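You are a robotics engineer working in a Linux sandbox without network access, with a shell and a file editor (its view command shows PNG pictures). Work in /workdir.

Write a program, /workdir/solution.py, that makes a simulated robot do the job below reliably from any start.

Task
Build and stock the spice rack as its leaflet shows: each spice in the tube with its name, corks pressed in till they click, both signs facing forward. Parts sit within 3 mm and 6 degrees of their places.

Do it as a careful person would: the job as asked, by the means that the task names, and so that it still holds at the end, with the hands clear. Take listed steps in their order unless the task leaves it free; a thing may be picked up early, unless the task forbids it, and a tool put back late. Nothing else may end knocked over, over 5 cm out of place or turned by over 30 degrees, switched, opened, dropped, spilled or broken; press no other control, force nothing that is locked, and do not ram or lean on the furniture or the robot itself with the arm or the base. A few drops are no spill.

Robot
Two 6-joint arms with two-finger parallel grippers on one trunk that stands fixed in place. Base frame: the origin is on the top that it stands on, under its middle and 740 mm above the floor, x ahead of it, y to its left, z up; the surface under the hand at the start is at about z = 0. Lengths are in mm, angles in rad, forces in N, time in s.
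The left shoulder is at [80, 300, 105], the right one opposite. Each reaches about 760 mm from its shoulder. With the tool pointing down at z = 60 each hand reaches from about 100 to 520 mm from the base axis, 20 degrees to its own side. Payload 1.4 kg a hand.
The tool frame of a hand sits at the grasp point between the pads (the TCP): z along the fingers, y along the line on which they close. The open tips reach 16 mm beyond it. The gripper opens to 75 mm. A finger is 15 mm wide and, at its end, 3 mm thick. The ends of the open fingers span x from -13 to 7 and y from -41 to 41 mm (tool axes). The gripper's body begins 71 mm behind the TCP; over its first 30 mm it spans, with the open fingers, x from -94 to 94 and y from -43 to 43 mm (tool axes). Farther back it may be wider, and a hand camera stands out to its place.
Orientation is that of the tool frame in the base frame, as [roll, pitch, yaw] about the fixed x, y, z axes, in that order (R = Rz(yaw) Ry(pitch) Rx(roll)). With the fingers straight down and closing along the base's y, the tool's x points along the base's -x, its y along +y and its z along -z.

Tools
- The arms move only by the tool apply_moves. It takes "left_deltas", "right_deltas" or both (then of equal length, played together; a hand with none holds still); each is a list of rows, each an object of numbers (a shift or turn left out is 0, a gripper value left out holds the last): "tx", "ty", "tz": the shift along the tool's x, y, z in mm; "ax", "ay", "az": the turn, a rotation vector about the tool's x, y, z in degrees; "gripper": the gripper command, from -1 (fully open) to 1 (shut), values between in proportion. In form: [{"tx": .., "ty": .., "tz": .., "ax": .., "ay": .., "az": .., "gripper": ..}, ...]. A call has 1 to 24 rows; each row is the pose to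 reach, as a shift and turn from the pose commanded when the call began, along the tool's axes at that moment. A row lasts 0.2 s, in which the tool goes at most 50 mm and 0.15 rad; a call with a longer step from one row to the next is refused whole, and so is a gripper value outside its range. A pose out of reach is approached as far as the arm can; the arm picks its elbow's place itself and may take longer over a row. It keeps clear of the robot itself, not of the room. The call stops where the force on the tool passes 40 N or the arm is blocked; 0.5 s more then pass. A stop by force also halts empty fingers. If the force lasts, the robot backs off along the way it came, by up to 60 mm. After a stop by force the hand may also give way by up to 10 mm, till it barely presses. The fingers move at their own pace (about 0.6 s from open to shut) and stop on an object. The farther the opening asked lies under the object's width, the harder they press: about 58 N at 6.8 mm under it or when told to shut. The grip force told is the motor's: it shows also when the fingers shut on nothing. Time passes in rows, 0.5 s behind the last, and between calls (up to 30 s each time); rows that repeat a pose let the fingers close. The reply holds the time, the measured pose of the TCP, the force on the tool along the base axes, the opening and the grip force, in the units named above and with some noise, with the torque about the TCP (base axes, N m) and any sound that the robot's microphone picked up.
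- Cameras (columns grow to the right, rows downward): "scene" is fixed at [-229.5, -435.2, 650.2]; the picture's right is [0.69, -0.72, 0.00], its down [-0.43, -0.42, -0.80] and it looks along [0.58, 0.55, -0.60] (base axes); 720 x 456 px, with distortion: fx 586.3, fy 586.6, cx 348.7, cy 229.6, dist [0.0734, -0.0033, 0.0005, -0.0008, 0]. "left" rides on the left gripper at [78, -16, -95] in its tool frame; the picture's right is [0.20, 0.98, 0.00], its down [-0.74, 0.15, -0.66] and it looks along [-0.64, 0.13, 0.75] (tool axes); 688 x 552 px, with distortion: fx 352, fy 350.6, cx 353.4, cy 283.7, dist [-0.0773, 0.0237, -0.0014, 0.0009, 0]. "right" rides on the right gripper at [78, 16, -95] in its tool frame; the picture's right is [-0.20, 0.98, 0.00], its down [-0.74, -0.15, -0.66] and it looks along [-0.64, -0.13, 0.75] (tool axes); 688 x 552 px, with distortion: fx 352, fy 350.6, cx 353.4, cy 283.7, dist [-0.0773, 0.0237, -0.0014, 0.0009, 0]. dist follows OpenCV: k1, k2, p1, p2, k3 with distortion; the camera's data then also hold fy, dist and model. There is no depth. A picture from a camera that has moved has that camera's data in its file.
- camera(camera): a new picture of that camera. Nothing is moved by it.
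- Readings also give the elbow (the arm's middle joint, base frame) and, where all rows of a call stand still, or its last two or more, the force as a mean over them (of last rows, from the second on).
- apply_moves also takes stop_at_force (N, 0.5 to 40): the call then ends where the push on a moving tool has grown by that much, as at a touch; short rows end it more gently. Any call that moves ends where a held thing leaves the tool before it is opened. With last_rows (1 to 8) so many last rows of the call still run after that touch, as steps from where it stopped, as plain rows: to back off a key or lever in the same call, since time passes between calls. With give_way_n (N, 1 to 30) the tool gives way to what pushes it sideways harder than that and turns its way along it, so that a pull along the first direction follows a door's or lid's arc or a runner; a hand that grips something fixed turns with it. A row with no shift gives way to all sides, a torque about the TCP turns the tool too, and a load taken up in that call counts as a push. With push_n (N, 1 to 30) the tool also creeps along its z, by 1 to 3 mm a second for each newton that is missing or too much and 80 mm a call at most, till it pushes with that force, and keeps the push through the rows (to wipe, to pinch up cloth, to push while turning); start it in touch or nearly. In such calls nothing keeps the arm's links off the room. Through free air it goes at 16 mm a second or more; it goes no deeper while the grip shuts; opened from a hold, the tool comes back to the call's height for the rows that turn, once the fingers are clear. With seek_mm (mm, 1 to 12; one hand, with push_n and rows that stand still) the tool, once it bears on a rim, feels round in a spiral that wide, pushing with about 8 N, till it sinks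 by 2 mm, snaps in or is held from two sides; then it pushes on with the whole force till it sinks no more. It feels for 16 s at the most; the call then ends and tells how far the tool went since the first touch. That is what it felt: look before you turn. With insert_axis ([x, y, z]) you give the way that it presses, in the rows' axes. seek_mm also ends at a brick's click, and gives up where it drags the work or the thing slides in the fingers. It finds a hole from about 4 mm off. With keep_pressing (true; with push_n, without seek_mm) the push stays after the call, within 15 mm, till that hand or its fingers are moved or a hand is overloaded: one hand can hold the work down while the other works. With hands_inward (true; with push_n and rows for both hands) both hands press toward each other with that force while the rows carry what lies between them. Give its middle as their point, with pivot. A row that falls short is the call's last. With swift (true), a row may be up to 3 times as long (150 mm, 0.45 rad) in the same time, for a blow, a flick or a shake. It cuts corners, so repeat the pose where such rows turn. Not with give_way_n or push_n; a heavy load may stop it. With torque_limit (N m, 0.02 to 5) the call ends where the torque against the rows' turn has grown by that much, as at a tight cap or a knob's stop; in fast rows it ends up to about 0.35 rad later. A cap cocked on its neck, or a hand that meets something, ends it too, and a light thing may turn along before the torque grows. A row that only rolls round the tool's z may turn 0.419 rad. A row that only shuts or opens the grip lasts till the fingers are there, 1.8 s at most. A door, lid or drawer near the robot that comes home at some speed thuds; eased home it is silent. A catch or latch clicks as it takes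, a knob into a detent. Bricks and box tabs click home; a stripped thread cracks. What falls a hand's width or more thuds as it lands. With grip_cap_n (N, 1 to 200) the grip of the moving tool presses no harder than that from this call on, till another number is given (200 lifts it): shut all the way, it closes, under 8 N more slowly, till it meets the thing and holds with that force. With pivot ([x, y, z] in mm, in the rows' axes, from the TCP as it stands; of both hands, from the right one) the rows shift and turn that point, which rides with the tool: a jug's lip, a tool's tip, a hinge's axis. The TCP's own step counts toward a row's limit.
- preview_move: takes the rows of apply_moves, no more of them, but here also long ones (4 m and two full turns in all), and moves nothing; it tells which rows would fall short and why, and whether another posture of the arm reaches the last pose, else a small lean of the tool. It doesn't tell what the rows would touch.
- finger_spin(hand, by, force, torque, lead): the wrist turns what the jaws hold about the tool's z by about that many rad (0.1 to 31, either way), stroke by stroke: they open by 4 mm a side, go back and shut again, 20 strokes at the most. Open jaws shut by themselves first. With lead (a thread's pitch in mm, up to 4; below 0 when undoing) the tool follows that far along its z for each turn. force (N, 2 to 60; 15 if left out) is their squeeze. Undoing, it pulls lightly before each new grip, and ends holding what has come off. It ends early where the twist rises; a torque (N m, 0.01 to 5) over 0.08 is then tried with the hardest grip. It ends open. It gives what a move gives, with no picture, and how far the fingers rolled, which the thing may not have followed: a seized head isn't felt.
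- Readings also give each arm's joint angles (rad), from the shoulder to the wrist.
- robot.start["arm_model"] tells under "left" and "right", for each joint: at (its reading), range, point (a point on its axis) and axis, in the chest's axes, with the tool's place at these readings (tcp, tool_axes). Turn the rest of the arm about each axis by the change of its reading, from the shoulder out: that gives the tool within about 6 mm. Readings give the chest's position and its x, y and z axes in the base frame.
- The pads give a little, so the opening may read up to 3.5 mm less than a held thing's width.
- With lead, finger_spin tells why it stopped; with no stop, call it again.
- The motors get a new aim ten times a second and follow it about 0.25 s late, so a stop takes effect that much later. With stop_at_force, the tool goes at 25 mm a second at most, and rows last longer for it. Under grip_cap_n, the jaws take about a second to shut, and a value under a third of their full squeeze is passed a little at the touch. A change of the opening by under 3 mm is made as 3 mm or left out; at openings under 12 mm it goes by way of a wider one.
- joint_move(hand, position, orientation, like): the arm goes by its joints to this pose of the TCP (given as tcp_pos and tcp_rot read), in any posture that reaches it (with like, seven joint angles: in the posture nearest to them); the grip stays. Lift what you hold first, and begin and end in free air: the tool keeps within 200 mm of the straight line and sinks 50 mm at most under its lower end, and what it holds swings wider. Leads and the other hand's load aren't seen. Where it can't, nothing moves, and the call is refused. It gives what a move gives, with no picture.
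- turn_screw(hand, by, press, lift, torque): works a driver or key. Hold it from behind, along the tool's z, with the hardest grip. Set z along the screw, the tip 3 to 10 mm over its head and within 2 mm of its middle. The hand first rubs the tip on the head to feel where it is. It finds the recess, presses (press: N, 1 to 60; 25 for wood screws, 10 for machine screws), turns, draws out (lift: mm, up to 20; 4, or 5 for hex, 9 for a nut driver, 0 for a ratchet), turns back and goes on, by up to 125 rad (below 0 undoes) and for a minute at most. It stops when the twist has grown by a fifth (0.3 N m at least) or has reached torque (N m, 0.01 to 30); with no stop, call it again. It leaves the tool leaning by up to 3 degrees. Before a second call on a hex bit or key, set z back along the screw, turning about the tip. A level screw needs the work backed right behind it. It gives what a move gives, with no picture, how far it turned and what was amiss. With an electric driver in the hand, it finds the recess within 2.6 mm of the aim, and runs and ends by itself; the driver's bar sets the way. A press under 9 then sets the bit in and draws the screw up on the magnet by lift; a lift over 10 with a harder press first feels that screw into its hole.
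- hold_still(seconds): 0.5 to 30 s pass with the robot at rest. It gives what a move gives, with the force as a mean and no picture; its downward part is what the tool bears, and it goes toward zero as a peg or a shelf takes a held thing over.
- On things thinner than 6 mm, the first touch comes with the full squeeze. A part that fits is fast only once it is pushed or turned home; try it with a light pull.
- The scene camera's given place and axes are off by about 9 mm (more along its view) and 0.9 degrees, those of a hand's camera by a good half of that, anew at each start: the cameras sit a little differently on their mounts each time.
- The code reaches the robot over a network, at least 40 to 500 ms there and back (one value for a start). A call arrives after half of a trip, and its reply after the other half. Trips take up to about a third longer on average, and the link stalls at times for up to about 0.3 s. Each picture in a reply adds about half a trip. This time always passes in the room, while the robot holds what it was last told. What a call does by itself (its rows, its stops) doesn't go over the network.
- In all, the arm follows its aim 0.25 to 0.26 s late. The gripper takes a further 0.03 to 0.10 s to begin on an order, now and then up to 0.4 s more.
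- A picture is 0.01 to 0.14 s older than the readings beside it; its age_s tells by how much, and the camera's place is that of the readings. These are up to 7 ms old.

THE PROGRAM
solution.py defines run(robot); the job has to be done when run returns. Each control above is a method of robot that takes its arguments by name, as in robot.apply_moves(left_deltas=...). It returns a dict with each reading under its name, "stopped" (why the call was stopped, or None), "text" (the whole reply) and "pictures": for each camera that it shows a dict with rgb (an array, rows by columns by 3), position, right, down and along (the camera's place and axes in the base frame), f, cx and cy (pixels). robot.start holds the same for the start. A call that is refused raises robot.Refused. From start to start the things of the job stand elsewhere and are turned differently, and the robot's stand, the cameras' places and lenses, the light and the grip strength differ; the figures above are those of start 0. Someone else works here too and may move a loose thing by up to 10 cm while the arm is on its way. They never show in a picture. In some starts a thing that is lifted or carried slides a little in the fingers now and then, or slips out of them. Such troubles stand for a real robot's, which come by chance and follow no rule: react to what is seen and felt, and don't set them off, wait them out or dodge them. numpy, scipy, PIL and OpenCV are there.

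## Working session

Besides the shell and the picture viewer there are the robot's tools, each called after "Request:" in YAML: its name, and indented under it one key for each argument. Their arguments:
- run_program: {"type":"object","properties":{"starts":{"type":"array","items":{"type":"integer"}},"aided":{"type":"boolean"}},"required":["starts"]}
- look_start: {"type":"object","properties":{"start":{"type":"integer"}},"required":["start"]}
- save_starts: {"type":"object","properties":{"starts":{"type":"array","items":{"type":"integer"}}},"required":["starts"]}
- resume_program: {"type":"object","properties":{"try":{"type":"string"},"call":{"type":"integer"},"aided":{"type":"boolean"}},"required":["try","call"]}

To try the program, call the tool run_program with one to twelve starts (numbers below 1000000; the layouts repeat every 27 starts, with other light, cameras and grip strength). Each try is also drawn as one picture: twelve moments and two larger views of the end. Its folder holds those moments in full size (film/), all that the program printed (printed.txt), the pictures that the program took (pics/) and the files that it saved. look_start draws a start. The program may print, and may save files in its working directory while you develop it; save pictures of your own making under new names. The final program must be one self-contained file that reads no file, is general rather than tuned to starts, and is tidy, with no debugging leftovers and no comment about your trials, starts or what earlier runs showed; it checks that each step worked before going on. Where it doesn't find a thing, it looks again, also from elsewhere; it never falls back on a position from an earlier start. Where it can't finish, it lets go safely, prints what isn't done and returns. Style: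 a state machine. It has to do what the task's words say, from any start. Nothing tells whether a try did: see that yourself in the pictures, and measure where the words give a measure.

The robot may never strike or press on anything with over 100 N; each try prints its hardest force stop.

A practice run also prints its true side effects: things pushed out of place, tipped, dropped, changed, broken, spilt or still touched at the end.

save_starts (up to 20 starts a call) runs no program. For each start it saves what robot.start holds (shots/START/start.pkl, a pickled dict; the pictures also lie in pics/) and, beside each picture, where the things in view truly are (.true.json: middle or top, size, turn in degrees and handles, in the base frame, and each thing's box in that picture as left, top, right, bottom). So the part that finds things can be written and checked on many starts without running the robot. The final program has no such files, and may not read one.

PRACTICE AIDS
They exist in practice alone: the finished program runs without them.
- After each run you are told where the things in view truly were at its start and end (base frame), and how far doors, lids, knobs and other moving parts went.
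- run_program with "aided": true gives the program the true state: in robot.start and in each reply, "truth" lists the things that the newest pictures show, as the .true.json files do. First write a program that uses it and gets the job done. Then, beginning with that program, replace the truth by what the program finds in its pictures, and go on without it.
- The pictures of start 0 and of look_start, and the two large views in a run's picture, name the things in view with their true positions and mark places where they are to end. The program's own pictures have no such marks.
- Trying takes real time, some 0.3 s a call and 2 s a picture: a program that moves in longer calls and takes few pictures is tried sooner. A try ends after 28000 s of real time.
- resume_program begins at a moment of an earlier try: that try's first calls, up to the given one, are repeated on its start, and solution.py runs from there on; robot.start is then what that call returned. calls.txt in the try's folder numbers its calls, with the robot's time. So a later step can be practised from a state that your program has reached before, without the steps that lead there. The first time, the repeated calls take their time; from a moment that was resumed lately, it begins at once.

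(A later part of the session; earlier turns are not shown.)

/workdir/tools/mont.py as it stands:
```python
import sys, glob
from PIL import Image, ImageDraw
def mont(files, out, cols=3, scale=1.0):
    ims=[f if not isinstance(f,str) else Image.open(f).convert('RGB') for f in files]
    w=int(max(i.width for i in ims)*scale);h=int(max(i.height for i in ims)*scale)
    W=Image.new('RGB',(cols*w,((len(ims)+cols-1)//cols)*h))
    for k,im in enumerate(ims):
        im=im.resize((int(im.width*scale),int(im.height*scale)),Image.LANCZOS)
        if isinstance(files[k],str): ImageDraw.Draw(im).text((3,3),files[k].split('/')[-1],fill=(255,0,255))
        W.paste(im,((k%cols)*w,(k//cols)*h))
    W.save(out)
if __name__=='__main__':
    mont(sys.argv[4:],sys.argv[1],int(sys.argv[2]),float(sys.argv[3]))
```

```bash
cd /workdir; cat lib/70_arm.py lib/75_bench.py
```

```text
# ---------------------------------------------------------------------------------------------
# An arm
# ---------------------------------------------------------------------------------------------

MOST_ROWS = 24
SHAKE = np.array([0.6, 1, -1, 0.7, -0.7, 0.6]) * DEG


class Trouble(Exception):
    """A step didn't work."""


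def floats(values):
    return [float(v) for v in values]


def drawn_back(T, out, up, back, lean):
    """A tool pose that is higher, farther back from the direction out and leaning more (in degrees)."""
    return pose(turn(np.cross(out, Z) * lean * DEG) @ T[:3, :3], T[:3, 3] + up * Z - back * out)


class Arm:
    """Moves an arm to true poses. q holds its joint readings and aim the joint angles that it was last told."""

    def __init__(self, robot, hand):
        self.robot, self.hand = robot, hand
        self.heard = ""
        self.note(robot.start)
        self.aim = self.q
        self.bias = np.zeros(6)
        self.anchored = False
        self.barred = []
        self.calibration = Calibration(hand, np.eye(4))
        self.last_picture = None

    def note(self, reply):
        R = Rotation.from_euler("xyz", reply[f"{self.hand}_tcp_rot"]).as_matrix()
        self.q = inverse(self.hand, pose(R, reply[f"{self.hand}_tcp_pos"]))
        self.gap = reply[f"{self.hand}_finger_gap"]
        self.heard += str(reply.get("heard", ""))
        return reply

    def flange(self, q):
        return links(self.hand, q)[-1]

    @property
    def T(self):
        return self.calibration.tool(self.q)

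    def angles(self, T):
        q = self.calibration.angles(T)
        if q is None:
            raise Trouble(f"a pose is out of the {self.hand} arm's reach")
        return q

    def anchor(self):
        """Tells the arm to stay where it is, so that its command is known exactly."""
        T, aim = self.flange(self.q), self.q
        side = -SIDE[self.hand]
        like = np.insert(self.q * [side, 1, 1, 1, side, side] + [0, 0, 0, 0, math.pi / 2, 0], 2, 0)
        with contextlib.suppress(self.robot.Refused):
            reply = self.note(self.robot.joint_move(hand=self.hand, position=floats(T[:3, 3]), like=floats(like),
                                                    orientation=floats(Rotation.from_matrix(T[:3, :3]).as_euler("xyz"))))
            self.aim, self.anchored = aim, not reply["stopped"]

    def rows(self, aims):
        back = inv(self.flange(self.aim))
        steps = (untwist(back @ self.flange(q)) / [1, 1, 1, DEG, DEG, DEG] for q in aims)
        return [dict(zip(("tx", "ty", "tz", "ax", "ay", "az"), floats(step))) for step in steps]

    def can_reach(self, q):
        """Asks whether the arm may go to these joint angles, and bars them if not."""
        rows = self.rows(np.linspace(self.aim, q, 7)[1:])
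        text = self.robot.preview_move(**{f"{self.hand}_deltas": rows})["text"]
        if "every row is in reach" not in text:
            self.barred.append(q)
        return "every row is in reach" in text

    def play(self, aims, grip=None, **options):
        """Plays one row for each set of joint angles."""
        for first in range(0, len(aims), MOST_ROWS):
            some = aims[first:first + MOST_ROWS]
            rows = self.rows(some)
            if grip is not None:
                rows[0]["gripper"] = float(grip)
            reply = self.note(self.robot.apply_moves(**{f"{self.hand}_deltas": rows}, **options))
            self.aim = some[-1]
            if reply["stopped"]:
                self.aim, self.anchored = self.q, False
                raise Trouble(f"the {self.hand} arm was stopped: {reply['stopped']}")

    def follow(self, way, pace=0.8):
        """Goes through joint angles, starting and ending gently."""
        way = np.array([self.aim, *(q + self.bias for q in way)])
        fine = np.vstack([way[:1]] + [np.linspace(a, b, 9)[1:] for a, b in zip(way, way[1:])])
        steps = [untwist(inv(self.flange(a)) @ self.flange(b)) for a, b in zip(fine, fine[1:])]
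        along = np.r_[0, np.cumsum([max(norm(s[:3]) / 45, norm(s[3:]) / 0.135, 1e-6) for s in steps])] / pace
        n = math.ceil(along[-1]) + 2
        speed = np.minimum(1, np.minimum(np.arange(n) + 1, n - np.arange(n)) / 3)
        marks = np.cumsum(speed) / speed.sum() * along[-1]
        self.play(np.array([np.interp(marks, along, joint) for joint in fine.T]).T)

    def slide(self, T, pace=0.2):
        """Goes along the straight line to a pose."""
        here = self.calibration.tool(self.aim - self.bias)
        count = 2 + int(norm(T[:3, 3] - here[:3, 3]) / 15)
        self.follow([self.angles(between(here, T, (k + 1) / count)) for k in range(count)], pace)

    def ease(self, T, rows=8, shake=1.2, force=ORIGIN, point=ORIGIN):
        """Goes straight to a pose in so many rows, with a fading shake that frees the joints from their friction.

        With a force, the aims lie as far beyond the pose as makes a point on the tool press with that force.
        """
        end = self.angles(T) + self.bias + force @ jacobian(self.hand, self.q, point) / STIFFNESS
        if np.abs(end - self.aim).max() > 2.5 * DEG * rows:
            raise Trouble(f"the {self.hand} arm is too far from where it should be")
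        aims = np.linspace(self.aim, end, rows + 1)[1:]
        k = np.arange(MOST_ROWS)
        self.play(aims[np.minimum(k, rows - 1)] + (shake * (-1) ** k * (1 - k / k[-1]))[:, None] * SHAKE)

    def settle(self, T, point=ORIGIN, tolerance=0.5):
        """Brings a point on the tool to where T has it, in free air, and learns the arm's bias on the way."""
        for _ in range(3):
            self.ease(T)
            if norm((apply(T, point) - apply(self.T, point)) * [1, 1, 0.5]) < tolerance:
                return
            self.bias = np.clip(self.bias + 0.6 * (self.aim - self.q - self.bias), -1.5 * DEG, 1.5 * DEG)

    def open_to(self, gap):
        self.play([self.aim], grip=1 - 2 * gap / OPEN)

    def shut(self, squeeze):
        self.play([self.aim], grip=1, grip_cap_n=squeeze)
        self.play([self.aim] * 2)

    def snapshot(self):
        return self.robot.camera(camera=self.hand)["pictures"][self.hand]

    def picture(self):
        self.last_picture = Picture(self.snapshot(), self.calibration, self.gap)
        return self.last_picture

    def view(self, q):
        """A stand-in for the picture that the camera would take at these joint angles."""
        self.last_picture.clear_mask()
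        view = copy.copy(self.last_picture)
        view.T = self.calibration.camera(q)
        return view

    def rise(self):
        """Goes up and back from where it starts, leaning as its wrist requires."""
        T, out = self.T, rot_z(self.q[0]) @ X
        steps = ((20, 0, 1), (45, 0, 6), (70, 8, 12), (95, 25, 18), (110, 45, 22))
        self.follow([self.angles(drawn_back(T, out, *step)) for step in steps], 0.6)

    def find_camera(self):
        """Finds where the camera sits on the hand, from the fingers at several openings. Returns the fit's support."""
        shots = []
        for gap in (OPEN, OPEN / 2, OPEN / 10):
            self.open_to(gap)
            shots.append((self.snapshot(), self.gap, inv(self.flange(self.q))))
        told = twist(np.mean([untwist(back @ told_pose(data)) for data, _, back in shots], 0))
        self.calibration = Calibration(self.hand, told)
        return fit_mount(self.calibration, [Picture(data, self.calibration, gap) for data, gap, _ in shots])


# ---------------------------------------------------------------------------------------------
# The bench and what is on it
# ---------------------------------------------------------------------------------------------

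TABLE_LOW, TABLE_HIGH = (-20, -480), (680, 800)
TABLE_POINTS = grid(*(np.arange(a + 15, b, 25) for a, b in zip(TABLE_LOW, TABLE_HIGH)), [15])
CARD_PLACES = {"left upright": (-28, -5, 6), "right upright": (28, -5, 6), "price sign": (0, -72, 5), "header sign": (0, 69, 5)}
LABEL = grid(np.arange(-18, 19, 6), [-46.5], [6, 8, 14, 16])
SPICE_PLACES = [(30, y, 5) for y in (-90, 0, 90)]
TUBE_PLACES = [(-30, y, 5) for y in (-90, 0, 90)]


def assembly(placed):
    """One shape out of several, each given with its place."""
    solids = [Solid(s.centre + at, s.half, s.round) for shape, at in placed for s in shape.solids]
    return Shape(solids, [shape.edges + np.r_[at, 0, 0, 0] for shape, at in placed])


class Bench:
    """What is known about the things on the table. The pose of a thing that hasn't been found is None."""

    def __init__(self):
        self.parts = kit()
        self.base = self.parts[0]
        self.card_stand, self.filling_stand = Thing("card stand", CARD_STAND), Thing("filling stand", FILLING_STAND)
        self.scenery = fixtures()
        self.clutter = []
        self.unseen = np.ones(len(TABLE_POINTS))

    def part(self, name):
        return next(part for part in self.parts if part.name == name)

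    def step(self, number):
        return [part for part in self.parts if part.step == number]

    def things(self, *but):
        every = (*self.parts, self.card_stand, self.filling_stand, *self.scenery)
        return [thing for thing in every if thing.T is not None and thing not in but]

    def obstacles(self, *but):
        return self.things(*but) + self.clutter

    def learn(self, pictures):
        """Calibrates the arms from pictures of the whole table, and finds what stands on it."""
        bundle = Bundle(pictures)
        bundle.solve((30, 20, 10, 6, 3, 2, 1, 0.7))
        bundle.mark_table()
        bundle.solve((3, 1.5, 0.7))
        self.find_flat_things(Overview(pictures, TABLE_LOW, TABLE_HIGH))
        flat = [self.base, self.part("top rail"), self.card_stand, self.filling_stand]
        bundle.solve((3, 3, 2, 2, 1.5, 1, 1, 0.7, 0.7, 0.7), [thing for thing in flat if thing.T is not None])
        self.find_stocked_parts(pictures)
        self.scenery += find_leaflets(bundle.points[bundle.sure()], self.things())
        overview = Overview(pictures, TABLE_LOW, TABLE_HIGH)
        for step in (4, 6):
            self.find(self.step(step)[0], overview)
        self.orient_base(pictures)
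        self.map_clutter(overview)
        self.note_seen(pictures)

    def note_seen(self, pictures):
        for picture in pictures:
            self.unseen *= 1 - 0.5 * view_worth(picture, TABLE_POINTS, self.obstacles())
        for thing in self.things():
            self.unseen[thing.shape.distance(apply(inv(thing.T), TABLE_POINTS)) < 10] = 0

    def find(self, part, overview):
        """Looks for a part, and for the lost ones like it."""
        lost = [other for other in self.parts if other.shape is part.shape and other.T is None]
        seen = self.sightings(overview, part.kind, part.kind.rests or STANDING, 14)
        seen = [s for s in seen if s.support > 0.45 and (part.kind is TUBE_KIND or norm(s.tint - part.tint) < 0.2)]
        self.assign(lost, seen[:len(lost)])

    def spot(self, pictures, part, T):
        """The pose of a part that should be near T, or None if it isn't."""
        others = self.things(part)
        level = pose(None, apply(T, part.shape.middle))
        turning = 0 if part.shape.round and abs(T[2, 2]) > 0.99 else 1 / part.shape.radius
        fits = [locate(pictures, part.shape, T, np.array([reach, reach, 2.5, 0.5 * DEG, 0.5 * DEG, reach * turning]),
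                       others, slacks, level) for reach, slacks in ((2.5, (8, 4)), (10, (14, 8, 4)))]
        found, fit = fits[int(fits[1][1].support > fits[0][1].support + 0.1)]
        return T if fit.count < 25 else found if fit.support > 0.3 else None

    def move_rack(self, T):
        self.base.T = T
        for part in self.parts[1:]:
            if part.fitted:
                part.T = T @ part.seat

    def locate_rack(self, pictures, near, others=()):
        """Fits the base and the frame on it, most closely around a point. Returns whether they were seen."""
        frame = [part for part in self.parts if part.fitted and part.step <= 3]
        shape = assembly([(part.shape, part.seat[:3, 3]) for part in frame])
        T, fit = locate(pictures, shape, self.base.T, np.array([2.5, 2.5, 1, 0.2 * DEG, 0.2 * DEG, 0.7 * DEG]),
                        [*self.things(*frame), *others], (8, 4), pose(None, near))
        if fit.support > 0.3:
            self.move_rack(T)
        return fit.support > 0.3

    def tube_sway(self, pictures, tube, others):
        """How far the mouth of a tube in the rack is off its place."""
        T, fit = locate(pictures, TUBE, tube.T, np.array([0.5, 0.5, 0.2, 0.8 * DEG, 0.8 * DEG, 0]), [*self.things(tube), *others], (4, 2))
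        return (apply(T, TUBE.height * Z) - apply(tube.T, TUBE.height * Z)) * [1, 1, 0] * (fit.support > 0.3)

    def sits(self, pictures, part):
        """Whether the pictures show a part in its seat."""
        loose = part.host.shape is TUBE and part.shape is not CORK
        spread = np.array([3, 3, 1.5, 3 * DEG, 3 * DEG, 0] if loose else [1, 1, 2.5, 1.5 * DEG, 1.5 * DEG, 0])
        T, fit = locate(pictures, part.shape, part.T, spread, self.things(part), (6, 3))
        return True

    def seat_site(self, part, things):
        """Where a part has to go. For the base that is where it lies, but turned round."""
        kind = part.kind
        if part is self.base:
            return Site(part, part.T @ pose(rot_z(math.pi)), things, 20)
        things = [thing for thing in things if thing is not part.host or thing.shape is not TUBE]
        return Site(part, shifted(self.base.T @ part.seat, kind.drop * Z), things, kind.entry - kind.drop + HOVER)

    def find_flat_things(self, overview):
        """Finds the base, the rail and the two stands."""
        stocked = assembly([(CARD_STAND, ORIGIN)] + [(self.part(name).shape, at) for name, at in CARD_PLACES.items()])
        for thing, shape in ((self.base, BASE), (self.card_stand, stocked), (self.filling_stand, FILLING_STAND),
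                             (self.part("top rail"), RAIL)):
            others = self.things(thing)
            places = overview.matches(from_above(shape, np.eye(4)), 2 if shape in (BASE, RAIL) else 1, 3, others)
            seen = [(score, examine(overview.pictures, shape, T, others)) for score, T in places]
            score, best = max(seen, key=lambda pair: pair[0] * pair[1].support)
            thing.T = best.T if best.support > 0.3 else None

    def orient_base(self, pictures):
        """The front of the base is the side with the labels, of which the middle one is blue."""
        near = min(self.base.T, self.base.T @ pose(rot_z(math.pi)), key=lambda T: apply(T, LABEL)[:, 0].mean())
        blue = [tint_at(pictures, BASE, near, self.things(self.base), LABEL + x * X)[1] for x in (0, SOCKET_X[0])]
        self.base.T = near if blue[0] - blue[1] > 0.35 else near @ pose(rot_z(math.pi))

    def faces_forward(self):
        return self.base.T[0, 1] > 0

    def find_stocked_parts(self, pictures):
        """Finds the parts that wait in the stands, and tells the spices apart."""
        for name, at in CARD_PLACES.items():
            self.part(name).T = self.card_stand.T @ pose(None, at)
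        for part in map(self.part, CARD_PLACES):
            part.T = examine(pictures, part.shape, part.T, self.things(part), 1.5).T
        places = [self.filling_stand.T @ pose(None, at) for at in SPICE_PLACES]
        self.assign(self.step(5), [examine(pictures, STALK, T, self.things(), 1.5) for T in places])

    def assign(self, parts, sightings):
        """Gives each sighting to the part whose tint it has."""
        choices = itertools.permutations(parts, min(len(parts), len(sightings)))
        best = min(choices, key=lambda chosen: sum(norm(part.tint - seen.tint) ** 2 for part, seen in zip(chosen, sightings)))
        for part, seen in zip(best, sightings):
            part.T = seen.T

    def sightings(self, overview, kind, rests, count):
        """Places that look like a part of a kind, the likeliest first."""
        others, places = self.things(), []
        for rest in rests:
            turns = 1 if abs(rest[2, 2]) < 0.99 else 999 if kind.shape.round else kind.turns
            places += [T @ rest for _, T in overview.matches(from_above(kind.shape, rest), turns, count, others)]
        if kind is TUBE_KIND and self.filling_stand.T is not None:
            places += [self.filling_stand.T @ pose(None, at) for at in TUBE_PLACES]
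        seen = sorted((examine(overview.pictures, kind.shape, T, others) for T in places), key=lambda s: -s.support)
        return [s for n, s in enumerate(seen) if all(norm(s.T[:3, 3] - better.T[:3, 3]) > 20 for better in seen[:n])]

    def map_clutter(self, overview):
        heights = overview.heights()
        for thing in self.things():
            level = heights if thing.name == "leaflet" else np.minimum(heights, thing.middle()[2])
            margin = 45 if thing.name == "arm foot" else 20
            heights[thing.shape.distance(apply(inv(thing.T), np.dstack([overview.xy, level]))) < margin] = 0
        patches, _ = ndimage.label(heights)
        heights[np.bincount(patches.ravel())[patches] < 45] = 0
        self.clutter = [Thing("clutter", Clutter(overview.low, heights), np.eye(4))]
```

```bash
cd /workdir; cat lib/80_plan.py; cat src/wrap.py; cat tools/dev.py
```

```text
# ---------------------------------------------------------------------------------------------
# Planning
# ---------------------------------------------------------------------------------------------

ROOMY = 25.0
LINK_RADIUS = 38.0
HOVER = 7.0
RELEASE_PLAY = 6.0
LOOSE_GAP = 14.0
AWKWARD = 9.0
PARKING_SWING = 50.0
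JOINT_LEVER = np.array([450, 400, 400, 300, 300, 150])


def fixtures():
    """The feet of the arms and the post between them."""
    feet = [Thing("arm foot", Shape([cylinder(90, 0, 150), box(72, 200, 0, 20)]), pose(None, shoulder(hand) * [1, 1, 0]))
            for hand in SIDE]
    return feet + [Thing("post", Shape([cylinder(120, 0, 40), cylinder(80, 0, 400)]), pose(None, -12 * X))]


def parking(hand):
    return inverse(hand, polar_pose(hand, PARKING_SWING * SIDE[hand], 220, 260, 35))


@functools.cache
def other_arm(hand):
    """The room that the other arm takes up while it is parked."""
    frame = pose(rot_z(-PARKING_SWING * SIDE[hand] * DEG), shoulder(hand) * [1, -1, 0])
    return Thing("parked arm", Shape([box(530, 140, 150, 560, 65)]), frame)


def clearance(points, things, limit=ROOMY):
    """How near the points come to the things, up to a limit."""
    low, high = points.min(0), points.max(0)
    for thing in things:
        middle = thing.middle()
        if math.dist(middle, np.minimum(np.maximum(middle, low), high)) < thing.shape.radius + limit:
            limit = min(limit, thing.shape.distance((points - thing.T[:3, 3]) @ thing.T[:3, :3]).min())
    return limit


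class Posture:
    """Where an arm's hand, its links and its load are at given joint angles."""

    def __init__(self, arm, q, gap, load=None):
        self.q = q
        self.T = arm.calibration.tool(q)
        self.hand = apply(self.T, hand_cloud(arm.hand, round(gap)))
        self.points = self.hand if load is None else np.vstack([self.hand, apply(self.T, load)])
        self.joints = np.array([frame[:3, 3] for frame in links(arm.hand, q)[:5]])
        self.lowest = self.points[:, 2].min()
        self.neighbour = other_arm(arm.hand)

    def clearance(self, things):
        """How near they come to the things and to the table, which the fingertips may nearly touch."""
        things = (*things, self.neighbour)
        bones = np.vstack([np.linspace(*self.joints[2:4], 9), self.joints[4]])
        table = min(self.lowest + 8, self.hand[2 * len(FINGER_PIECES[0]):, 2].min(), bones[:, 2].min() - LINK_RADIUS)
        return min(clearance(self.points, things), clearance(bones, things, ROOMY + LINK_RADIUS) - LINK_RADIUS, table)

    def berth(self):
        """How near the hand and its load come to the axes of their own arm's foot and upper link."""
        foot, start, elbow = self.joints[:3]
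        share = np.clip((self.points - start) @ (elbow - start) / UPPER_ARM ** 2, 0, 1)
        upper = norm(self.points - start - share[:, None] * (elbow - start)).min()
        return min(upper + 15, norm((self.points - foot)[self.points[:, 2] < 150, :2]).min(initial=math.inf))


def elbow_room(q):
    """How far the joints are from their ends, and the elbow from being stretched."""
    return min(joint_room(q), q[2] - 0.45)


def stroke_cost(arm, A, B, gap, things):
    """How awkward it is for the hand to go straight from one pose to another; without bound if it can't."""
    ends = []
    for P in (A, B):
        q = inverse(arm.hand, P)
        q = None if q is None or elbow_room(q) < -4 * DEG else arm.calibration.angles(P)
        if q is None or elbow_room(q) < 1.5 * DEG or any(np.abs(q - barred).max() < 4 * DEG for barred in arm.barred):
            return math.inf
        ends.append(q)
    clear, berth = ROOMY, math.inf
    for q in np.linspace(*ends, 2 + int(norm(B[:3, 3] - A[:3, 3]) / 25)):
        posture = Posture(arm, q, gap)
        clear, berth = min(clear, posture.clearance(things)), min(berth, posture.berth())
        if clear < 1.5 or berth < 40:
            return math.inf
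    return (3 * math.exp(-min(map(elbow_room, ends)) / (3 * DEG)) + 2 * max(0.0, 1.0 - ends[0][2])
            + 0.3 * np.abs(ends[0][4:]).sum() + 8 * math.exp(-clear / 5) + max(0.0, 100 - berth) / 12)


@dataclass
class Hold:
    """An arm with a grip on a part at a pose.

    The part comes and goes by rise, leaning by lean at the top; the empty hand comes and goes by way of back.
    """
    arm: Arm
    grip: Grip
    T: np.ndarray
    rise: float
    lean: float = 0.0
    back: np.ndarray = None
    cost: float = math.inf

    def tool(self, height=0.0):
        """The tool's pose while the part is so high over its place."""
        return shifted(self.T @ pose(rot_x(self.lean * max(height, 0) / self.rise)), height * Z) @ self.grip.tool

    def outside(self):
        return shifted(self.tool(), self.back)

    def allowed(self):
        """Whether the robot agrees to those of its poses that lie near the arm's own body."""
        qs = [self.arm.angles(T) for T in (self.tool(), self.tool(self.rise), self.outside())]
        return all(Posture(self.arm, q, self.grip.opening).berth() > 115 or self.arm.can_reach(q) for q in qs)

    def rate(self, opening, things):
        """Chooses the empty hand's way and sets the cost."""
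        tool = self.tool()
        lift = stroke_cost(self.arm, tool, self.tool(self.rise), self.grip.width, things) + abs(self.lean) / (4 * DEG)
        for n, way in enumerate(self.grip.exits):
            back = tool[:3, :3] @ way
            if self.cost > lift + 0.5 * n and back[2] > -5:
                cost = max(lift, stroke_cost(self.arm, tool, shifted(tool, back), opening, things)) + 0.2 * n
                if cost < self.cost:
                    self.cost, self.back = cost, back


class Site:
    """A pose at which a part is taken or, given a rise, left. It knows the best hold for each arm and grip."""

    def __init__(self, part, T, things, rise=None):
        self.T, self.things = T, things
        self.placing = rise is not None
        self.rise = rise if self.placing else self.way_out(part.shape)
        self.poses, self.leans = part.kind.alike(T), part.kind.leans
        self.holds = {}

    def way_out(self, shape):
        """How far a part has to be lifted to be free of what is around it."""
        heights = range(20, 130, 6)
        return next((h for h in heights if clearance(apply(self.T, shape.cloud) + h * Z, self.things) > 6), heights[0])

    def hold(self, arm, grip):
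        if (arm, grip) not in self.holds:
            holds = [Hold(arm, grip, T, self.rise, lean) for T in self.poses for lean in self.leans]
            for hold in holds:
                hold.rate(grip.width + 2 * RELEASE_PLAY if self.placing else grip.opening, self.things)
            self.holds[arm, grip] = min(holds, key=lambda hold: hold.cost)
        return self.holds[arm, grip]


@dataclass
class Leg:
    """One trip of a part in one grip."""
    pick: Hold
    place: Hold
    cost: float


def best_leg(start, end, pairs):
    """The best of the arms and grips to go from one site to another, or None."""
    best = None
    for arm, grip in sorted(pairs, key=lambda pair: pair[1].cost):
        bound = best.cost if best else math.inf
        cost = grip.cost
        for site in (start, end):
            if cost < bound:
                cost += site.hold(arm, grip).cost
        if cost < bound:
            best = Leg(start.hold(arm, grip), end.hold(arm, grip), cost)
    return best


def stations(part, things, rests):
    """Free sites on the table where a part can be put down, the roomier ones mostly first."""
    rng = np.random.default_rng(0)
    found = []
    for x, y in grid(range(140, 420, 28), range(-380, 620, 28)):
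        if 170 < min(math.dist((x, y), shoulder(hand)[:2]) for hand in SIDE) < 420:
            T = pose(rot_z(rng.uniform(0, 2 * math.pi)), (x, y, 0)) @ rests[rng.integers(len(rests))]
            room = clearance(apply(T, part.shape.cloud), things, 60)
            if room > 14:
                found.append((room + rng.uniform(0, 25), T))
    return [Site(part, T, things, 20) for _, T in sorted(found, key=lambda f: -f[0])]


def grip_families(arms, kind):
    """Sets of arms and grips that can follow one another. A part that can't stand alone stays between the fingers."""
    if kind.rests:
        return [list(itertools.product(arms, kind.grips))]
    return [[(arm, grip) for grip in kind.grips if side * grip.tool[1, 1] > 0] for arm in arms for side in (-1, 1)]


def regrip_way(old, new, things):
    """Joint angles that take loosened fingers from one hold on a standing sign to another; or None."""
    way = []
    for share in np.linspace(0, 1, 13)[1:]:
        tool = between(old.grip.tool, new.grip.tool, share)
        while palm_clearance(old.grip.shape, tool) < 8:
            tool = tool @ pose(None, -2 * Z)
        T = old.T @ tool
        if old.grip.shape.distance(apply(tool, 8 * Z)) > 0 or stroke_cost(old.arm, T, T, LOOSE_GAP, things) == math.inf:
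            return None
        way.append(old.arm.angles(T))
    return way


def trip_cost(legs):
    return sum(leg.cost for leg in legs) + 2 * (len(legs) - 1)


def plan_trip(arms, part, start, end, things):
    """The legs that take a part from one site to another, by way of the table if need be; or None."""
    direct = best_leg(start, end, itertools.product(arms, part.kind.grips))
    if direct and direct.cost < AWKWARD:
        return [direct]

    def joined(*legs):
        fine = all(legs) and (part.kind.rests or all(regrip_way(a.place, b.pick, things) for a, b in zip(legs, legs[1:])))
        return [list(legs)] if fine else []

    trips = joined(direct)
    spots = stations(part, things, part.kind.rests or STANDING)[:90]
    for pairs in grip_families(arms, part.kind):
        firsts, lasts = ([pair for pair in pairs if site.hold(*pair).cost < math.inf] for site in (start, end))
        reached, leading = [], []
        for n, station in enumerate(spots if firsts and lasts else ()):
            first, last = best_leg(start, station, firsts), best_leg(station, end, lasts)
            reached += [(first, station)] if first else []
            leading += [(last, station)] if last else []
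            trips += joined(first, last)
            if trips and n >= max(10, 8 * min(map(trip_cost, trips)) - 70):
                break
        for (first, one), (last, other) in itertools.product(reached[:6], leading[:6]) if not trips else ():
            trips += joined(first, best_leg(one, other, pairs), last)
    return min(trips, key=trip_cost, default=None)


def raised(arm, q):
    """Joint angles at which the hand is higher than at q, nearer to its arm and leaning more."""
    T = arm.calibration.tool(q)
    out = rot_z(q[0]) @ X
    for step in grid([25, 60, 110, 170], [-60, 0, 40, 100], [0, 14, 35]):
        yield arm.calibration.angles(drawn_back(T, out, *step))


def overhead(arm, a, b):
    """Joint angles high over the table on the way from a to b."""
    for share, out, height, tilt in grid([0, 0.5, 1], [220, 300], [220, 300], [30, 55]):
        q = (a + share * (b - a)) / DEG
        yield arm.calibration.angles(polar_pose(arm.hand, q[0], out, height, tilt, q[5]))


def route(arm, goal, things, load=None):
    """Joint angles to go through, ending at the goal; or None. The way is as high and as roomy as can be had."""
    ends = [Posture(arm, q, arm.gap, load) for q in (arm.q, goal)]
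    tight = [(end.clearance(things), end.berth()) for end in ends]

    def free(q, room, floor):
        """Near its ends, the way may be as tight as they are."""
        posture = Posture(arm, q, arm.gap, load)
        berth = 95
        for end, (end_room, end_berth) in zip(ends, tight):
            away = posture.T[:3, 3] - end.T[:3, 3]
            room = min(room, end_room - 2 + 0.15 * norm(away))
            floor = min(floor, end.lowest - 4 + 0.4 * norm(away[:2]))
            berth = min(berth, end_berth - 4 + 0.1 * norm(away))
        return posture.lowest >= floor and posture.berth() >= berth and posture.clearance(things) >= room

    def length(a, b):
        return np.abs(b - a) @ JOINT_LEVER

    def open_between(a, b, *needs):
        n = math.ceil(length(a, b) / 25)
        return all(free(a + (b - a) * k / n, *needs) for k in sorted(range(1, n), key=lambda k: k % 4))

    vias = [q for q in (*raised(arm, arm.q), *raised(arm, goal), *overhead(arm, arm.q, goal))
            if q is not None and elbow_room(q) > 2 * DEG]
    for needs in ((20, 115), (20, 0), (9, 0), (4, 0)):
        nodes = [arm.q, goal] + [q for q in vias if free(q, *needs)]
        queue, done = [(0.0, 0.0, [0])], set()
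        for _ in range(500):
            while queue and queue[0][2][-1] in done:
                heapq.heappop(queue)
            if not queue:
                break
            _, cost, way = heapq.heappop(queue)
            here = nodes[way[-1]]
            if len(way) > 1 and not open_between(nodes[way[-2]], here, *needs):
                continue
            if way[-1] == 1:
                return [nodes[n] for n in way[1:]]
            done.add(way[-1])
            for n, there in enumerate(nodes):
                so_far = cost + length(here, there) + 60
                heapq.heappush(queue, (so_far + 1.3 * length(there, goal) + 60 * (n != 1), so_far, way + [n]))
    return None


@functools.cache
def lookouts(hand):
    """Joint angles from which an arm can look down on the table."""
    tried = np.random.default_rng(0).uniform((-105, 150, 170, 0, -110, -35), (105, 540, 330, 70, 110, 35), (2000, 6))
    found = (inverse(hand, polar_pose(hand, *numbers)) for numbers in tried)
    return [q for q in found if q is not None and elbow_room(q) > 5 * DEG]


def view_worth(picture, points, things=()):
    """How well a picture shows each point, from 0 to 1."""
    return in_sight(picture, points, things) * np.clip(1.8 - norm(points - picture.T[:3, 3]) / 330, 0, 1)


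def choose_lookouts(arms, points, weights, things, count, load=None):
    """Arms and joint angles from which the weighted points are best seen, in a handy order."""
    options = [(arm, q) for arm in arms for q in lookouts(arm.hand)]
    worth = np.array([view_worth(arm.view(q), points) for arm, q in options])
    checked, chosen = set(), []
    while len(chosen) < count and (gain := worth @ weights).max() > 0:
        n = gain.argmax()
        arm, q = options[n]
        if n in checked:
            chosen.append((arm, q))
            weights = weights * (1 - 0.5 * worth[n])
            worth[n] = 0
        else:
            checked.add(n)
            posture = Posture(arm, q, arm.gap, load)
            free = posture.lowest > 125 and posture.berth() > 115 and posture.clearance(things) >= ROOMY
            worth[n] = view_worth(arm.view(q), points, things) if free else 0
    return sorted(chosen, key=lambda option: (option[0].hand, option[1][0]))


# ======================= dev wrapper =======================
import pickle, time, os, traceback, sys, resource
np.set_printoptions(precision=1,suppress=True,linewidth=200)
< truncated lines 341-368 >
...f not hasattr(p,'marks'): p.marks=[]
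            p.marks.append(p.project(apply(R,visible_edges(p,shape,R,others)[:,:3])))
    return R,f
_picture=Arm.picture
def flush_marks(arm):
    p=arm.last_picture
    if p is not None and hasattr(p,'marks'):
        im=p.rgb[...,::-1].copy()
        for uv,c in zip(p.marks,itertools.cycle([(0,255,0),(255,0,255),(0,255,255),(255,255,0)])):
            for u,v in uv: cv2.circle(im,(int(u*16),int(v*16)),10,c,-1,cv2.LINE_AA,4)
        cv2.imwrite('mk/%03d.jpg'%p.call,im[::-1,::-1]);del p.marks
def picture(arm):
    flush_marks(arm);p=_picture(arm);p.call=NC[0]
    pickle.dump((arm.hand,arm.gap),open('pd/%03d.gap'%NC[0],'wb'))
    if not QUIET[0]: L('   pic',NC[0])
    return p
Arm.picture=picture
def wrap_state(name):
    f=getattr(Job,name)
    def g(self):
        QUIET[0]=name in('survey','search','wake')
        if name not in('choose',): L(name.upper(),'#%d t%d r%d'%(NC[0],ST['t'],time.time()-t00),getattr(self.wanted if name=='search' else self.part,'name',''),
           *(['|'.join('%s%d(%.1f,%.1f)'%(l.pick.arm.hand[0],math.degrees(math.acos(-l.pick.tool()[2,2])),l.pick.cost,l.place.cost) for l in self.legs),self.part.T[:3,3]] if name=='reach' else []))
        if name=='choose':
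            r=self.robot;self.robot=None
            for a in self.arms: a.robot=None;a.lp,a.last_picture=a.last_picture,None
            try: pickle.dump(([(a.calibration.__dict__,a.q,a.aim,a.bias) for a in self.arms],[(t.T,getattr(t,'fitted',0),t.last_place) for t in self.bench.parts+[self.bench.card_stand,self.bench.filling_stand]],[(t.shape.solids[0].centre,t.shape.solids[0].half,t.T) for t in self.bench.scenery[3:]]),open('pd/%03d.state'%NC[0],'wb'))
            finally:
                self.robot=r
                for a in self.arms: a.robot=r;a.last_picture=a.lp
        try: return f(self)
        except Trouble as e: L('  TROUBLE',e);raise
    setattr(Job,name,g)
for s in State:
    if s is not State.DONE: wrap_state(s.name.lower())
def after(cls,name,say):
    f=getattr(cls,name)
    def g(self,*a,**k):
        r=f(self,*a,**k);say(self,r,*a,**k);return r
    setattr(cls,name,g)
def rel(j): return err(j.arm.T@inv(j.hold.grip.tool),j.hold.T)
after(Job,'sink',lambda j,r,h,o=ORIGIN:L('   sink',h,r,rel(j),o[:2]))
after(Bench,'tube_sway',lambda b,r,*a:L('   sway',r))
after(Job,'press',lambda j,r:L('   pressed',rel(j)))
after(Arm,'shut',lambda a,r,s:L('   gap',a.gap))
after(Bench,'sightings',lambda b,r,*a:L('   sightings',' '.join('%d@%d,%d,%d(%d,%d)'%(100*s.support,*s.T[:3,3],*(100*s.tint)) for s in r[:6])))
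_follow=Arm.follow
def follow(arm,way,pace=.8):
    _follow(arm,way,pace)
    e=np.degrees(arm.q-arm.aim)
    if np.abs(e).max()>1.5: L('   follow lag',e)
Arm.follow=follow
NAMES={'rack base':'rack base','rack upright':'upright','top rail':'rail','red-labelled tube':'red tube','blue-labelled tube':'blue tube','green-labelled tube':'green tube','long cinnamon bark':'cinnamon','vanilla pod bundle':'vanilla','lemongrass stalk':'lemongrass','cork stopper':'cork','header sign':'header sign','price sign':'price sign'}
def run(robot):
    for d in('pd','mk'): os.makedirs(d,exist_ok=True)
    robot=Rec(robot);job=Job(robot)
    if 'HOOK' in globals(): HOOK(job)
    try: job.run()
    except Exception: L(traceback.format_exc());print(traceback.format_exc()[-600:])
    for a in job.arms: flush_marks(a)
    L('END t%d r%d cpu%d mem%d calls%d'%(ST['t'],time.time()-t00,time.process_time(),resource.getrusage(0).ru_maxrss/1024,NC[0]))
import sys,pickle,glob,time,warnings,os
sys.path.insert(0,'/workdir/tools')
from lib_all import *
import lib_all
from PIL import Image
from mont import mont
np.set_printoptions(precision=2,suppress=True,linewidth=170)
def load(run): return pickle.load(open(f'/workdir/runs/{run}/log.pkl','rb'))
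def tcp(r,h): return pose(Rotation.from_euler('xyz',r[h+'_tcp_rot']).as_matrix(), r[h+'_tcp_pos'])
def shots(run):
    out=[];last=None
    for tag,r in load(run):
        if 'left_tcp_pos' in r: last=r
        for c,p in r['pictures'].items(): out.append((c,p,last,r))
    return out
def truth(run):
    d={}
    for tag,r in load(run):
        for t in r.get('truth',[]) or []: d[(t['name'],tuple(t['centre']))]=t
    return list(d.values())
RUNS=sorted((r.split('/')[-1] for r in glob.glob('/workdir/runs/006_*')),key=lambda r:int(r.split('start')[1]))
def calibrated(run,verbose=False):
    S=shots(run);cal={}
    f=f'/workdir/runs/{run}/cal.pkl'
    if os.path.exists(f) and not verbose:
        cal,b,Ts=pickle.load(open(f,'rb'))
        b.pictures=[Picture(s[1],cal[s[0]],s[2][s[0]+'_finger_gap']) for s in S[9:] if s[0]!='scene']
        for p,T in zip(b.pictures,Ts): p.T=T
        return cal,b
    for h in SIDE:
        M=[untwist(inv(tcp(s[2],h))@told_pose(s[1])) for s in S if s[0]==h];cal[h]=Calibration(h,twist(np.mean(M,0)))
        t=time.time();sup=fit_mount(cal[h],[Picture(s[1],cal[h],s[2][h+'_finger_gap']) for s in S[3:9] if s[0]==h])
        if verbose>1: print(run,h,'%.2f %.1fs'%(sup,time.time()-t),untwist(inv(cal[h].told_mount)@cal[h].mount)*[1,1,1,57.3,57.3,57.3])
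    P=[Picture(s[1],cal[s[0]],s[2][s[0]+'_finger_gap']) for s in S[9:] if s[0]!='scene']
    t=time.time();b=Bundle(P);t1=time.time();b.solve((30,20,10,6,3,2,1,.7));b.mark_table();b.solve((3,1.5,.7))
    from types import SimpleNamespace as NS
    flats=[]
    for name,shape in (('rack base',BASE),('top rail',RAIL)):
        T=true_pose([t for t in things(run) if t['name']==name][0]);sp=np.array([5,5,3,.5*DEG,.5*DEG,1*DEG])
        V=[view_of(p,shape,T,sp) for p in P];V=[v for v in V if len(v[1])>100];x=search_edges(V,6,(8,4,4),200)*sp
        flats.append(NS(shape=shape,T=slid(T,x[[0,1,5]])))
    b.solve((3,3,2,2,1.5,1,1,.7,.7,.7),flats)
    if verbose:
        pts=b.points[b.sure()];tb=pts[(abs(pts[:,2])<7)&(pts[:,1]>330)]
        print('  %.1f+%.1fs'%(t1-t,time.time()-t1),len(b.points),len(pts),'inl %.2f'%(b.miss<1).mean(),'min/pic',np.sort(np.bincount(b.seen_in,b.miss<1))[:3],'nudge %.2f'%b.x[30:].std(),'table',len(tb),np.percentile(tb[:,2],[25,50,75]) if len(tb) else 0)
        for k in (0,1): print('    ',(b.x[15*k:15*k+15]*ARM_SPREAD*([57.3]*6+[1]*6+[57.3]*3)).round(1))
    b.pictures=None;pickle.dump((cal,b,[p.T for p in P]),open(f,'wb'));b.pictures=P
    return cal,b
LAY=pickle.load(open('/workdir/view/layouts.pkl','rb'))
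def things(run):
    d={}
    for t in LAY[int(run.split('start')[1])%27]+truth(run):
        if 'size' in t: d[(t['name'],tuple(t['centre']))]=t
    return list(d.values())
def virtual(p,c,size,n=400):
    z=unit(c-p.T[:3,3]);x=unit(np.cross(z,Z));y=np.cross(z,x)
    g=np.linspace(-size,size,n);P=c+g[None,:,None]*x+g[:,None,None]*y
    uv=p.project(P).astype(np.float32);im=cv2.remap(p.rgb,uv[...,0],uv[...,1],cv2.INTER_CUBIC)
    def to(Q):
        d=Q-p.T[:3,3];d=d/(d@z)[...,None]*norm(c-p.T[:3,3]);return np.stack([d@x,d@y],-1)/size*(n-1)/2+(n-1)/2
    return im,to
def true_pose(t):
    return pose(rot_z(t['yaw']*DEG),[t['centre'][0],t['centre'][1],t['foot_top_z'][0]])
def view_of(p,shape,T,spread):
    e=shape.outline(apply(inv(T),p.T[:3,3]));e=e[p.shows(p.project(apply(T,e[:,:3])))]
    C=inv(p.T)@T
    return p,e,lambda x:C@twist(x*spread)
def draw(im,uv,col=(0,255,0),k=1):
    for u,v in uv: cv2.circle(im,(int(round(((u+.5)*k-.5)*16)),int(round(((v+.5)*k-.5)*16))),12,col,-1,cv2.LINE_AA,4)
def ang(r,h='left'):
    q=np.array(r[h+'_joint angles']);sg=-SIDE[h];return np.array([sg*q[0],q[1],q[3],q[4],sg*(q[5]-math.pi/2),sg*q[6]])
def rectify(p,F,ext,res):
    xs=np.arange(ext[0],ext[1],res);ys=np.arange(ext[3],ext[2],-res);P=apply(F,np.stack([*np.meshgrid(xs,ys),np.zeros((len(ys),len(xs)))],-1))
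    uv=p.project(P).astype(np.float32);im=cv2.remap(p.rgb,uv[...,0],uv[...,1],cv2.INTER_CUBIC).astype(np.float32);im[~p.shows(uv)]=np.nan;return im
def ruled(im,ext,res,step=10):
    im=np.nan_to_num(im).astype(np.uint8).copy()
    for x in np.arange(np.ceil(ext[0]/step)*step,ext[1],step):
        u=int(round((x-ext[0])/res));cv2.putText(im,'%d'%x,(u-8,12),0,0.35,(0,0,255))
        for y in np.arange(np.ceil(ext[2]/step)*step,ext[3],step):
            v=int(round((ext[3]-y)/res));cv2.circle(im,(u,v),1,(0,255,255),-1)
            if x<ext[0]+step: cv2.putText(im,'%d'%y,(2,v+3),0,0.35,(0,0,255))
    return Image.fromarray(im)
warnings.simplefilter('ignore')
from types import SimpleNamespace as NS
NAMES={'rack base':'rack base','rack upright':'upright','top rail':'rail','red-labelled tube':'red tube','blue-labelled tube':'blue tube','green-labelled tube':'green tube','long cinnamon bark':'cinnamon','vanilla pod bundle':'vanilla','lemongrass stalk':'lemongrass','cork stopper':'cork','header sign':'header sign','price sign':'price sign'}
def is_named(p,t): return t['name'] in NAMES and (p.name.startswith('cork') if t['name']=='cork stopper' else p.name.endswith(NAMES[t['name']]) and not p.name.startswith('cork'))
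def world_from_truth(th):
    parts=kit()
    for t in th:
        for p in parts:
            if p.T is None and is_named(p,t): p.T=true_pose(t);break
    P={p.name:p for p in parts};st=[]
    st.append(Thing('card stand',CARD_STAND,P['header sign'].T@pose(None,(0,-69,-5))))
    for n,y in (('vanilla',0),('cinnamon',-90)):
        if P[n].T is not None: st.append(Thing('filling stand',FILLING_STAND,P[n].T@pose(None,(-30,y,-5))));break
    return parts[0],parts[1:],st
class FakeRobot:
    def __init__(self,s): self.start=pickle.load(open(f'/workdir/shots/{s}/start.pkl','rb'))
def leaflets_for(s):
    run=f'006_start{s}'
    if run in RUNS:
        cal,b=calibrated(run);base,parts,st=world_from_truth(things(run));return find_leaflets(b.points[b.sure()],[t for t in [base]+parts+st if t.T is not None])
    base=[t for t in LAY[s] if t['name']=='rack base'][0]
    R=np.c_[-Y,[.866,0,-.5],[.5,0,.866]]
    return [Thing('leaflet',Shape([box(1400,12,0,330,0,5)],[]),pose(R,[max(base['centre'][0]+95,480),100,0]))]
def layout(s):
    rb=FakeRobot(s);arms=[Arm(rb,h) for h in SIDE];base,parts,st=world_from_truth(things(f'006_start{s}') if f'006_start{s}' in RUNS else LAY[s])
    if base.T[1,0]>0: base.T=base.T@pose(rot_z(math.pi))
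    return arms,base,parts,fixtures()+st+leaflets_for(s)+[base]
def unpack(o):
    return {**o,'pictures':{c:{**p,'rgb':cv2.imdecode(p['rgb'],1)} for c,p in o.get('pictures',{}).items()}}
SURV={int(r.split('start')[1])%27:r.split('/')[-1] for r in glob.glob('/workdir/runs/006_*')+glob.glob('/workdir/runs/011_*')+glob.glob('/workdir/runs/012_*')}
def raw_survey(s):
    """arms with mounts, survey pictures (uncalibrated), truth"""
    run=SURV[s];arms={h:Arm(FakeRobot(s),h) for h in SIDE};tr=list(LAY[s])
    if run[:3]=='006':
        S=[(x[0],x[1],x[2]) for x in shots(run)[3:] if x[0]!='scene'];tr+=truth(run)
    else:
        S=[];last=None
        for n,k,o in load(run)[1]:
            if 'left_tcp_pos' in o: last=o
            if n=='camera': S.append((k['camera'],unpack(o)['pictures'][k['camera']],last));tr+=o.get('truth',[])
    for h,a in arms.items():
        F=[x for x in S if x[0]==h][:3]
        a.calibration=Calibration(h,twist(np.mean([untwist(inv(tcp(x[2],h))@told_pose(x[1])) for x in F],0)))
        a.sup=fit_mount(a.calibration,[Picture(x[1],a.calibration,x[2][h+'_finger_gap']) for x in F])
    P=[Picture(x[1],arms[x[0]].calibration,x[2][x[0]+'_finger_gap']) for x in S[6:]]
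    return list(arms.values()),P,list({(t['name'],tuple(t['centre'])):t for t in tr if 'size' in t}.values())
def slim(P):
    for p in P: p.strength={};p.clear=None;p.smooth=None
def fat(P):
    for p in P: p.smooth=cv2.GaussianBlur(p.rgb.astype(np.float32),(0,0),.8)
def surveyed(s):
    arms,P,B,tr,pts=pickle.load(open(f'/workdir/view/sv{s}.pkl','rb'));fat(P)
    N=Bench()
    for a,b in zip(N.parts+[N.card_stand,N.filling_stand],B): a.T=b
    N.scenery+=find_leaflets(pts,N.things())
    return arms,P,N,tr
def off(p,tr,T=None):
    T=p.T if T is None else T
    c=[true_pose(t) for t in tr if is_named(p,t)]
    if T is None or not c: return np.full(3,np.nan)
    return min((T[:3,3]-x[:3,3] for x in c),key=norm)
def layout2(s):
    arms,P,B,tr=surveyed(s);f=f'/workdir/view/cl{s}.pkl'
    for a in arms: a.barred=[];a.calibration=Calibration(a.hand,np.eye(4))
    base,parts,st=world_from_truth(tr)
    for p,q in zip(B.parts,[base]+parts):
        if p.step in (4,6): p.T=q.T
    if not os.path.exists(f):
        B.map_clutter(Overview(P,TABLE_LOW,TABLE_HIGH));pickle.dump(B.clutter,open(f,'wb'))
    B.clutter=pickle.load(open(f,'rb'))
    return arms,P,B,tr
def why(arm,T,way,gap,things):
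    qs=[arm.calibration.angles(P) for P in (T,shifted(T,way))]
    if any(q is None for q in qs): return 'reach'
    r=np.min([np.minimum(q-JOINT_LOW,JOINT_HIGH-q) for q in qs],0)/DEG
    if r.min()<1.5: return 'j%d:%d'%(r.argmin()+1,r.min())
    if min(q[2] for q in qs)<.48: return 'stretch'
    Ps=[Posture(arm,q,gap) for q in np.linspace(*qs,4)]
    if min(p.berth() for p in Ps)<40: return 'berth'
    c=min((min(p.clearance([t]) for p in Ps),t.name[:6]) for t in things);return '%s:%.0f'%c[::-1]
def diag(arm,part,site):
    for g in part.kind.grips:
        for T in site.poses:
            G=T@g.tool;w=why(arm,G,site.rise*Z,g.width,site.things)
            if w[0]!='j' and w!='reach': print(' ',g.tool[:3,3].round(),g.tool[:3,2].round(1),g.tool[:3,1].round(),'%.1f'%g.cost,w,[(e.round()[[0,2]].tolist(),why(arm,G,G[:3,:3]@e,g.width+12,site.things)) for e in g.exits])
def run_state(run,n=None):
    fs=sorted(glob.glob(f'/workdir/runs/{run}/pd/*.state'),key=lambda f:int(f.split('/')[-1][:-6]))
    f=fs[0] if n is None else [f for f in fs if int(f.split('/')[-1][:-6])<=n][-1]
    A,T,S=pickle.load(open(f,'rb'));arms=[Arm(FakeRobot(0),h) for h in SIDE];B=Bench()
    for a,(c,q,aim,bias) in zip(arms,A): a.calibration.__dict__.update(c);a.q,a.aim,a.bias=q,aim,bias
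    for t,(x,f,l) in zip(B.parts+[B.card_stand,B.filling_stand],T): t.T,t.fitted,t.last_place=x,f,l
    B.scenery+=[Thing('leaflet',Shape([Solid(c,h,False)]),x) for c,h,x in S]
    return arms,B
def run_pic(run,n,arms):
    d=pickle.load(open(f'/workdir/runs/{run}/pd/%03d.pkl'%n,'rb'));h,gap=pickle.load(open(f'/workdir/runs/{run}/pd/%03d.gap'%n,'rb'))
    ns=sorted(int(f.split('/')[-1][:-4]) for f in glob.glob(f'/workdir/runs/{run}/pd/*.pkl'))
    fs=sorted((f for f in glob.glob(f'/workdir/runs/{run}/pics/*.png') if '/000_' not in f),key=lambda f:int(f.split('/')[-1].split('_')[0]))
    d['rgb']=np.array(Image.open(fs[ns.index(n)]).convert('RGB'));assert h in fs[ns.index(n)].split('/')[-1]
    p=Picture(d,[a for a in arms if a.hand==h][0].calibration,gap);p.truth=d['truth'] or [];return p
def trace(run):
    """[(state, part name, call of picture)]"""
    out=[];st=None
    for l in open(f'/workdir/runs/{run}/trace.txt'):
        w=l.split()
        if l[0].isupper() and len(w)>3 and w[1][0]=='#': st=(w[0],' '.join(itertools.takewhile(lambda x:x.isalpha(),w[4:])))
        elif w[:1]==['pic']: out.append((*st,int(w[1])))
    return out
```

```bash
cd /workdir; sed -n 1,36p src/wrap.py; pkill -f mon.txt; pkill -f "/dev/fd/3" -o 2>/dev/null; sort -k3 -n /tmp/mon.txt | grep Mem | tail -1; echo; cat runs/014_start46/trace.txt | head -70
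```

```text
Bash has exited with returncode 1.
```

```bash

```

```text
(no output)
```

```bash
cd /workdir; sed -n 1,36p src/wrap.py; grep Mem /tmp/mon.txt | sort -k3 -n | tail -1; ls -la /tmp/mon.txt; ps -eo pid,ppid,etime,cmd | head -30
```

```text
# ======================= dev wrapper =======================
import pickle, time, os, traceback, sys, resource
np.set_printoptions(precision=1,suppress=True,linewidth=200)
LOGF=open('trace.txt','w');TRUTH={};NC=[0];ST={'t':0,'n':0};t00=time.time()
def L(*a): print(*[np.round(x,2) if isinstance(x,(float,np.floating)) else x for x in a],file=LOGF,flush=True)
def err(T,G): return np.r_[T[:3,3]-G[:3,3],np.degrees(turn_vector(T[:3,:3]@G[:3,:3].T))]
class Rec:
    def __init__(s,r): s.r=r; s.start=r.start; s.Refused=r.Refused
    def __getattr__(s,n):
        def f(**k):
            NC[0]+=1
            try: o=getattr(s.r,n)(**k)
            except s.Refused as e: L('   REFUSED',n,e);raise
            if 't' in o: ST['t']=o['t']
            if o.get('stopped'): L('   STOPPED',NC[0],o['stopped'])
            if o.get('heard'): L('   heard',NC[0],o['heard'],sys._getframe(3).f_locals.get('force',''))
            if n=='preview_move' and 'every row' not in o['text']: L('   preview',o['text'][:200])
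            if n=='camera':
                ST['n']+=1;ST['truth']=o.get('truth')
                pickle.dump({k:v for k,v in o['pictures'][k['camera']].items() if k!='rgb'}|{'truth':o.get('truth')},open('pd/%03d.pkl'%NC[0],'wb'))
            return o
        return f
_locate=locate;QUIET=[False];SHOT=[0]
def locate(pictures,shape,T,spread,others,slacks=(),frame=None):
    R,f=_locate(pictures,shape,T,spread,others,slacks,frame)
    if not QUIET[0]:
        who=sys._getframe(1).f_code.co_name;who=sys._getframe(2).f_code.co_name if who[0]=='<' else who
        F=T if frame is None else frame
        L('    %-12s sup %.2f n %3d'%(who+(':'+sys._getframe(1).f_locals['part'].name if who=='sits' else ''),f.support,f.count),f.x*spread*[1,1,1,57.3,57.3,57.3])
        for p in pictures[-1:]:
            if not hasattr(p,'marks'): p.marks=[]
            p.marks.append(p.project(apply(R,visible_edges(p,shape,R,others)[:,:3])))
    return R,f
_picture=Arm.picture
Mem:            3984        2798         979          13         431        1185
-rw-r--r-- 1 agent agent 35619 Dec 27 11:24 /tmp/mon.txt
  PID  PPID     ELAPSED CMD
    1     0    03:53:12 /process_api --firecracker-init --addr 0.0.0.0:2024 --max-ws-buffer-size 32768 --block-local-connections --log-vsock-port 5002 --control-vsock-port 5001 --listen-vsock-port 2024 --tcp-readiness-only --auth-required
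    2     0    03:53:12 [kthreadd]
    3     2    03:53:12 [pool_workqueue_release]
    4     2    03:53:12 [kworker/R-rcu_gp]
    5     2    03:53:12 [kworker/R-sync_wq]
    6     2    03:53:12 [kworker/R-kvfree_rcu_reclaim]
    7     2    03:53:12 [kworker/R-slub_flushwq]
    8     2    03:53:12 [kworker/R-netns]
   10     2    03:53:12 [kworker/0:0H-kblockd]
   13     2    03:53:12 [kworker/R-mm_percpu_wq]
   14     2    03:53:12 [ksoftirqd/0]
   15     2    03:53:12 [rcu_preempt]
   16     2    03:53:12 [rcu_exp_par_gp_kthread_worker/0]
   17     2    03:53:12 [rcu_exp_gp_kthread_worker]
   18     2    03:53:12 [migration/0]
   19     2    03:53:12 [kworker/R-vmap_drain]
   20     2    03:53:12 [kworker/R-vmap_drain_helpers]
   21     2    03:53:12 [cpuhp/0]
   22     2    03:53:12 [cpuhp/1]
   23     2    03:53:12 [migration/1]
   24     2    03:53:12 [ksoftirqd/1]
   26     2    03:53:12 [kworker/1:0H-kblockd]
   27     2    03:53:12 [kdevtmpfs]
   28     2    03:53:12 [kworker/R-inet_frag_wq]
   29     2    03:53:12 [rcu_tasks_kthread]
   30     2    03:53:12 [rcu_tasks_rude_kthread]
   31     2    03:53:12 [kworker/R-cgroup_pidlist_destroy]
   32     2    03:53:12 [kauditd]
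   33     2    03:53:12 [pr/ttyS0]
```

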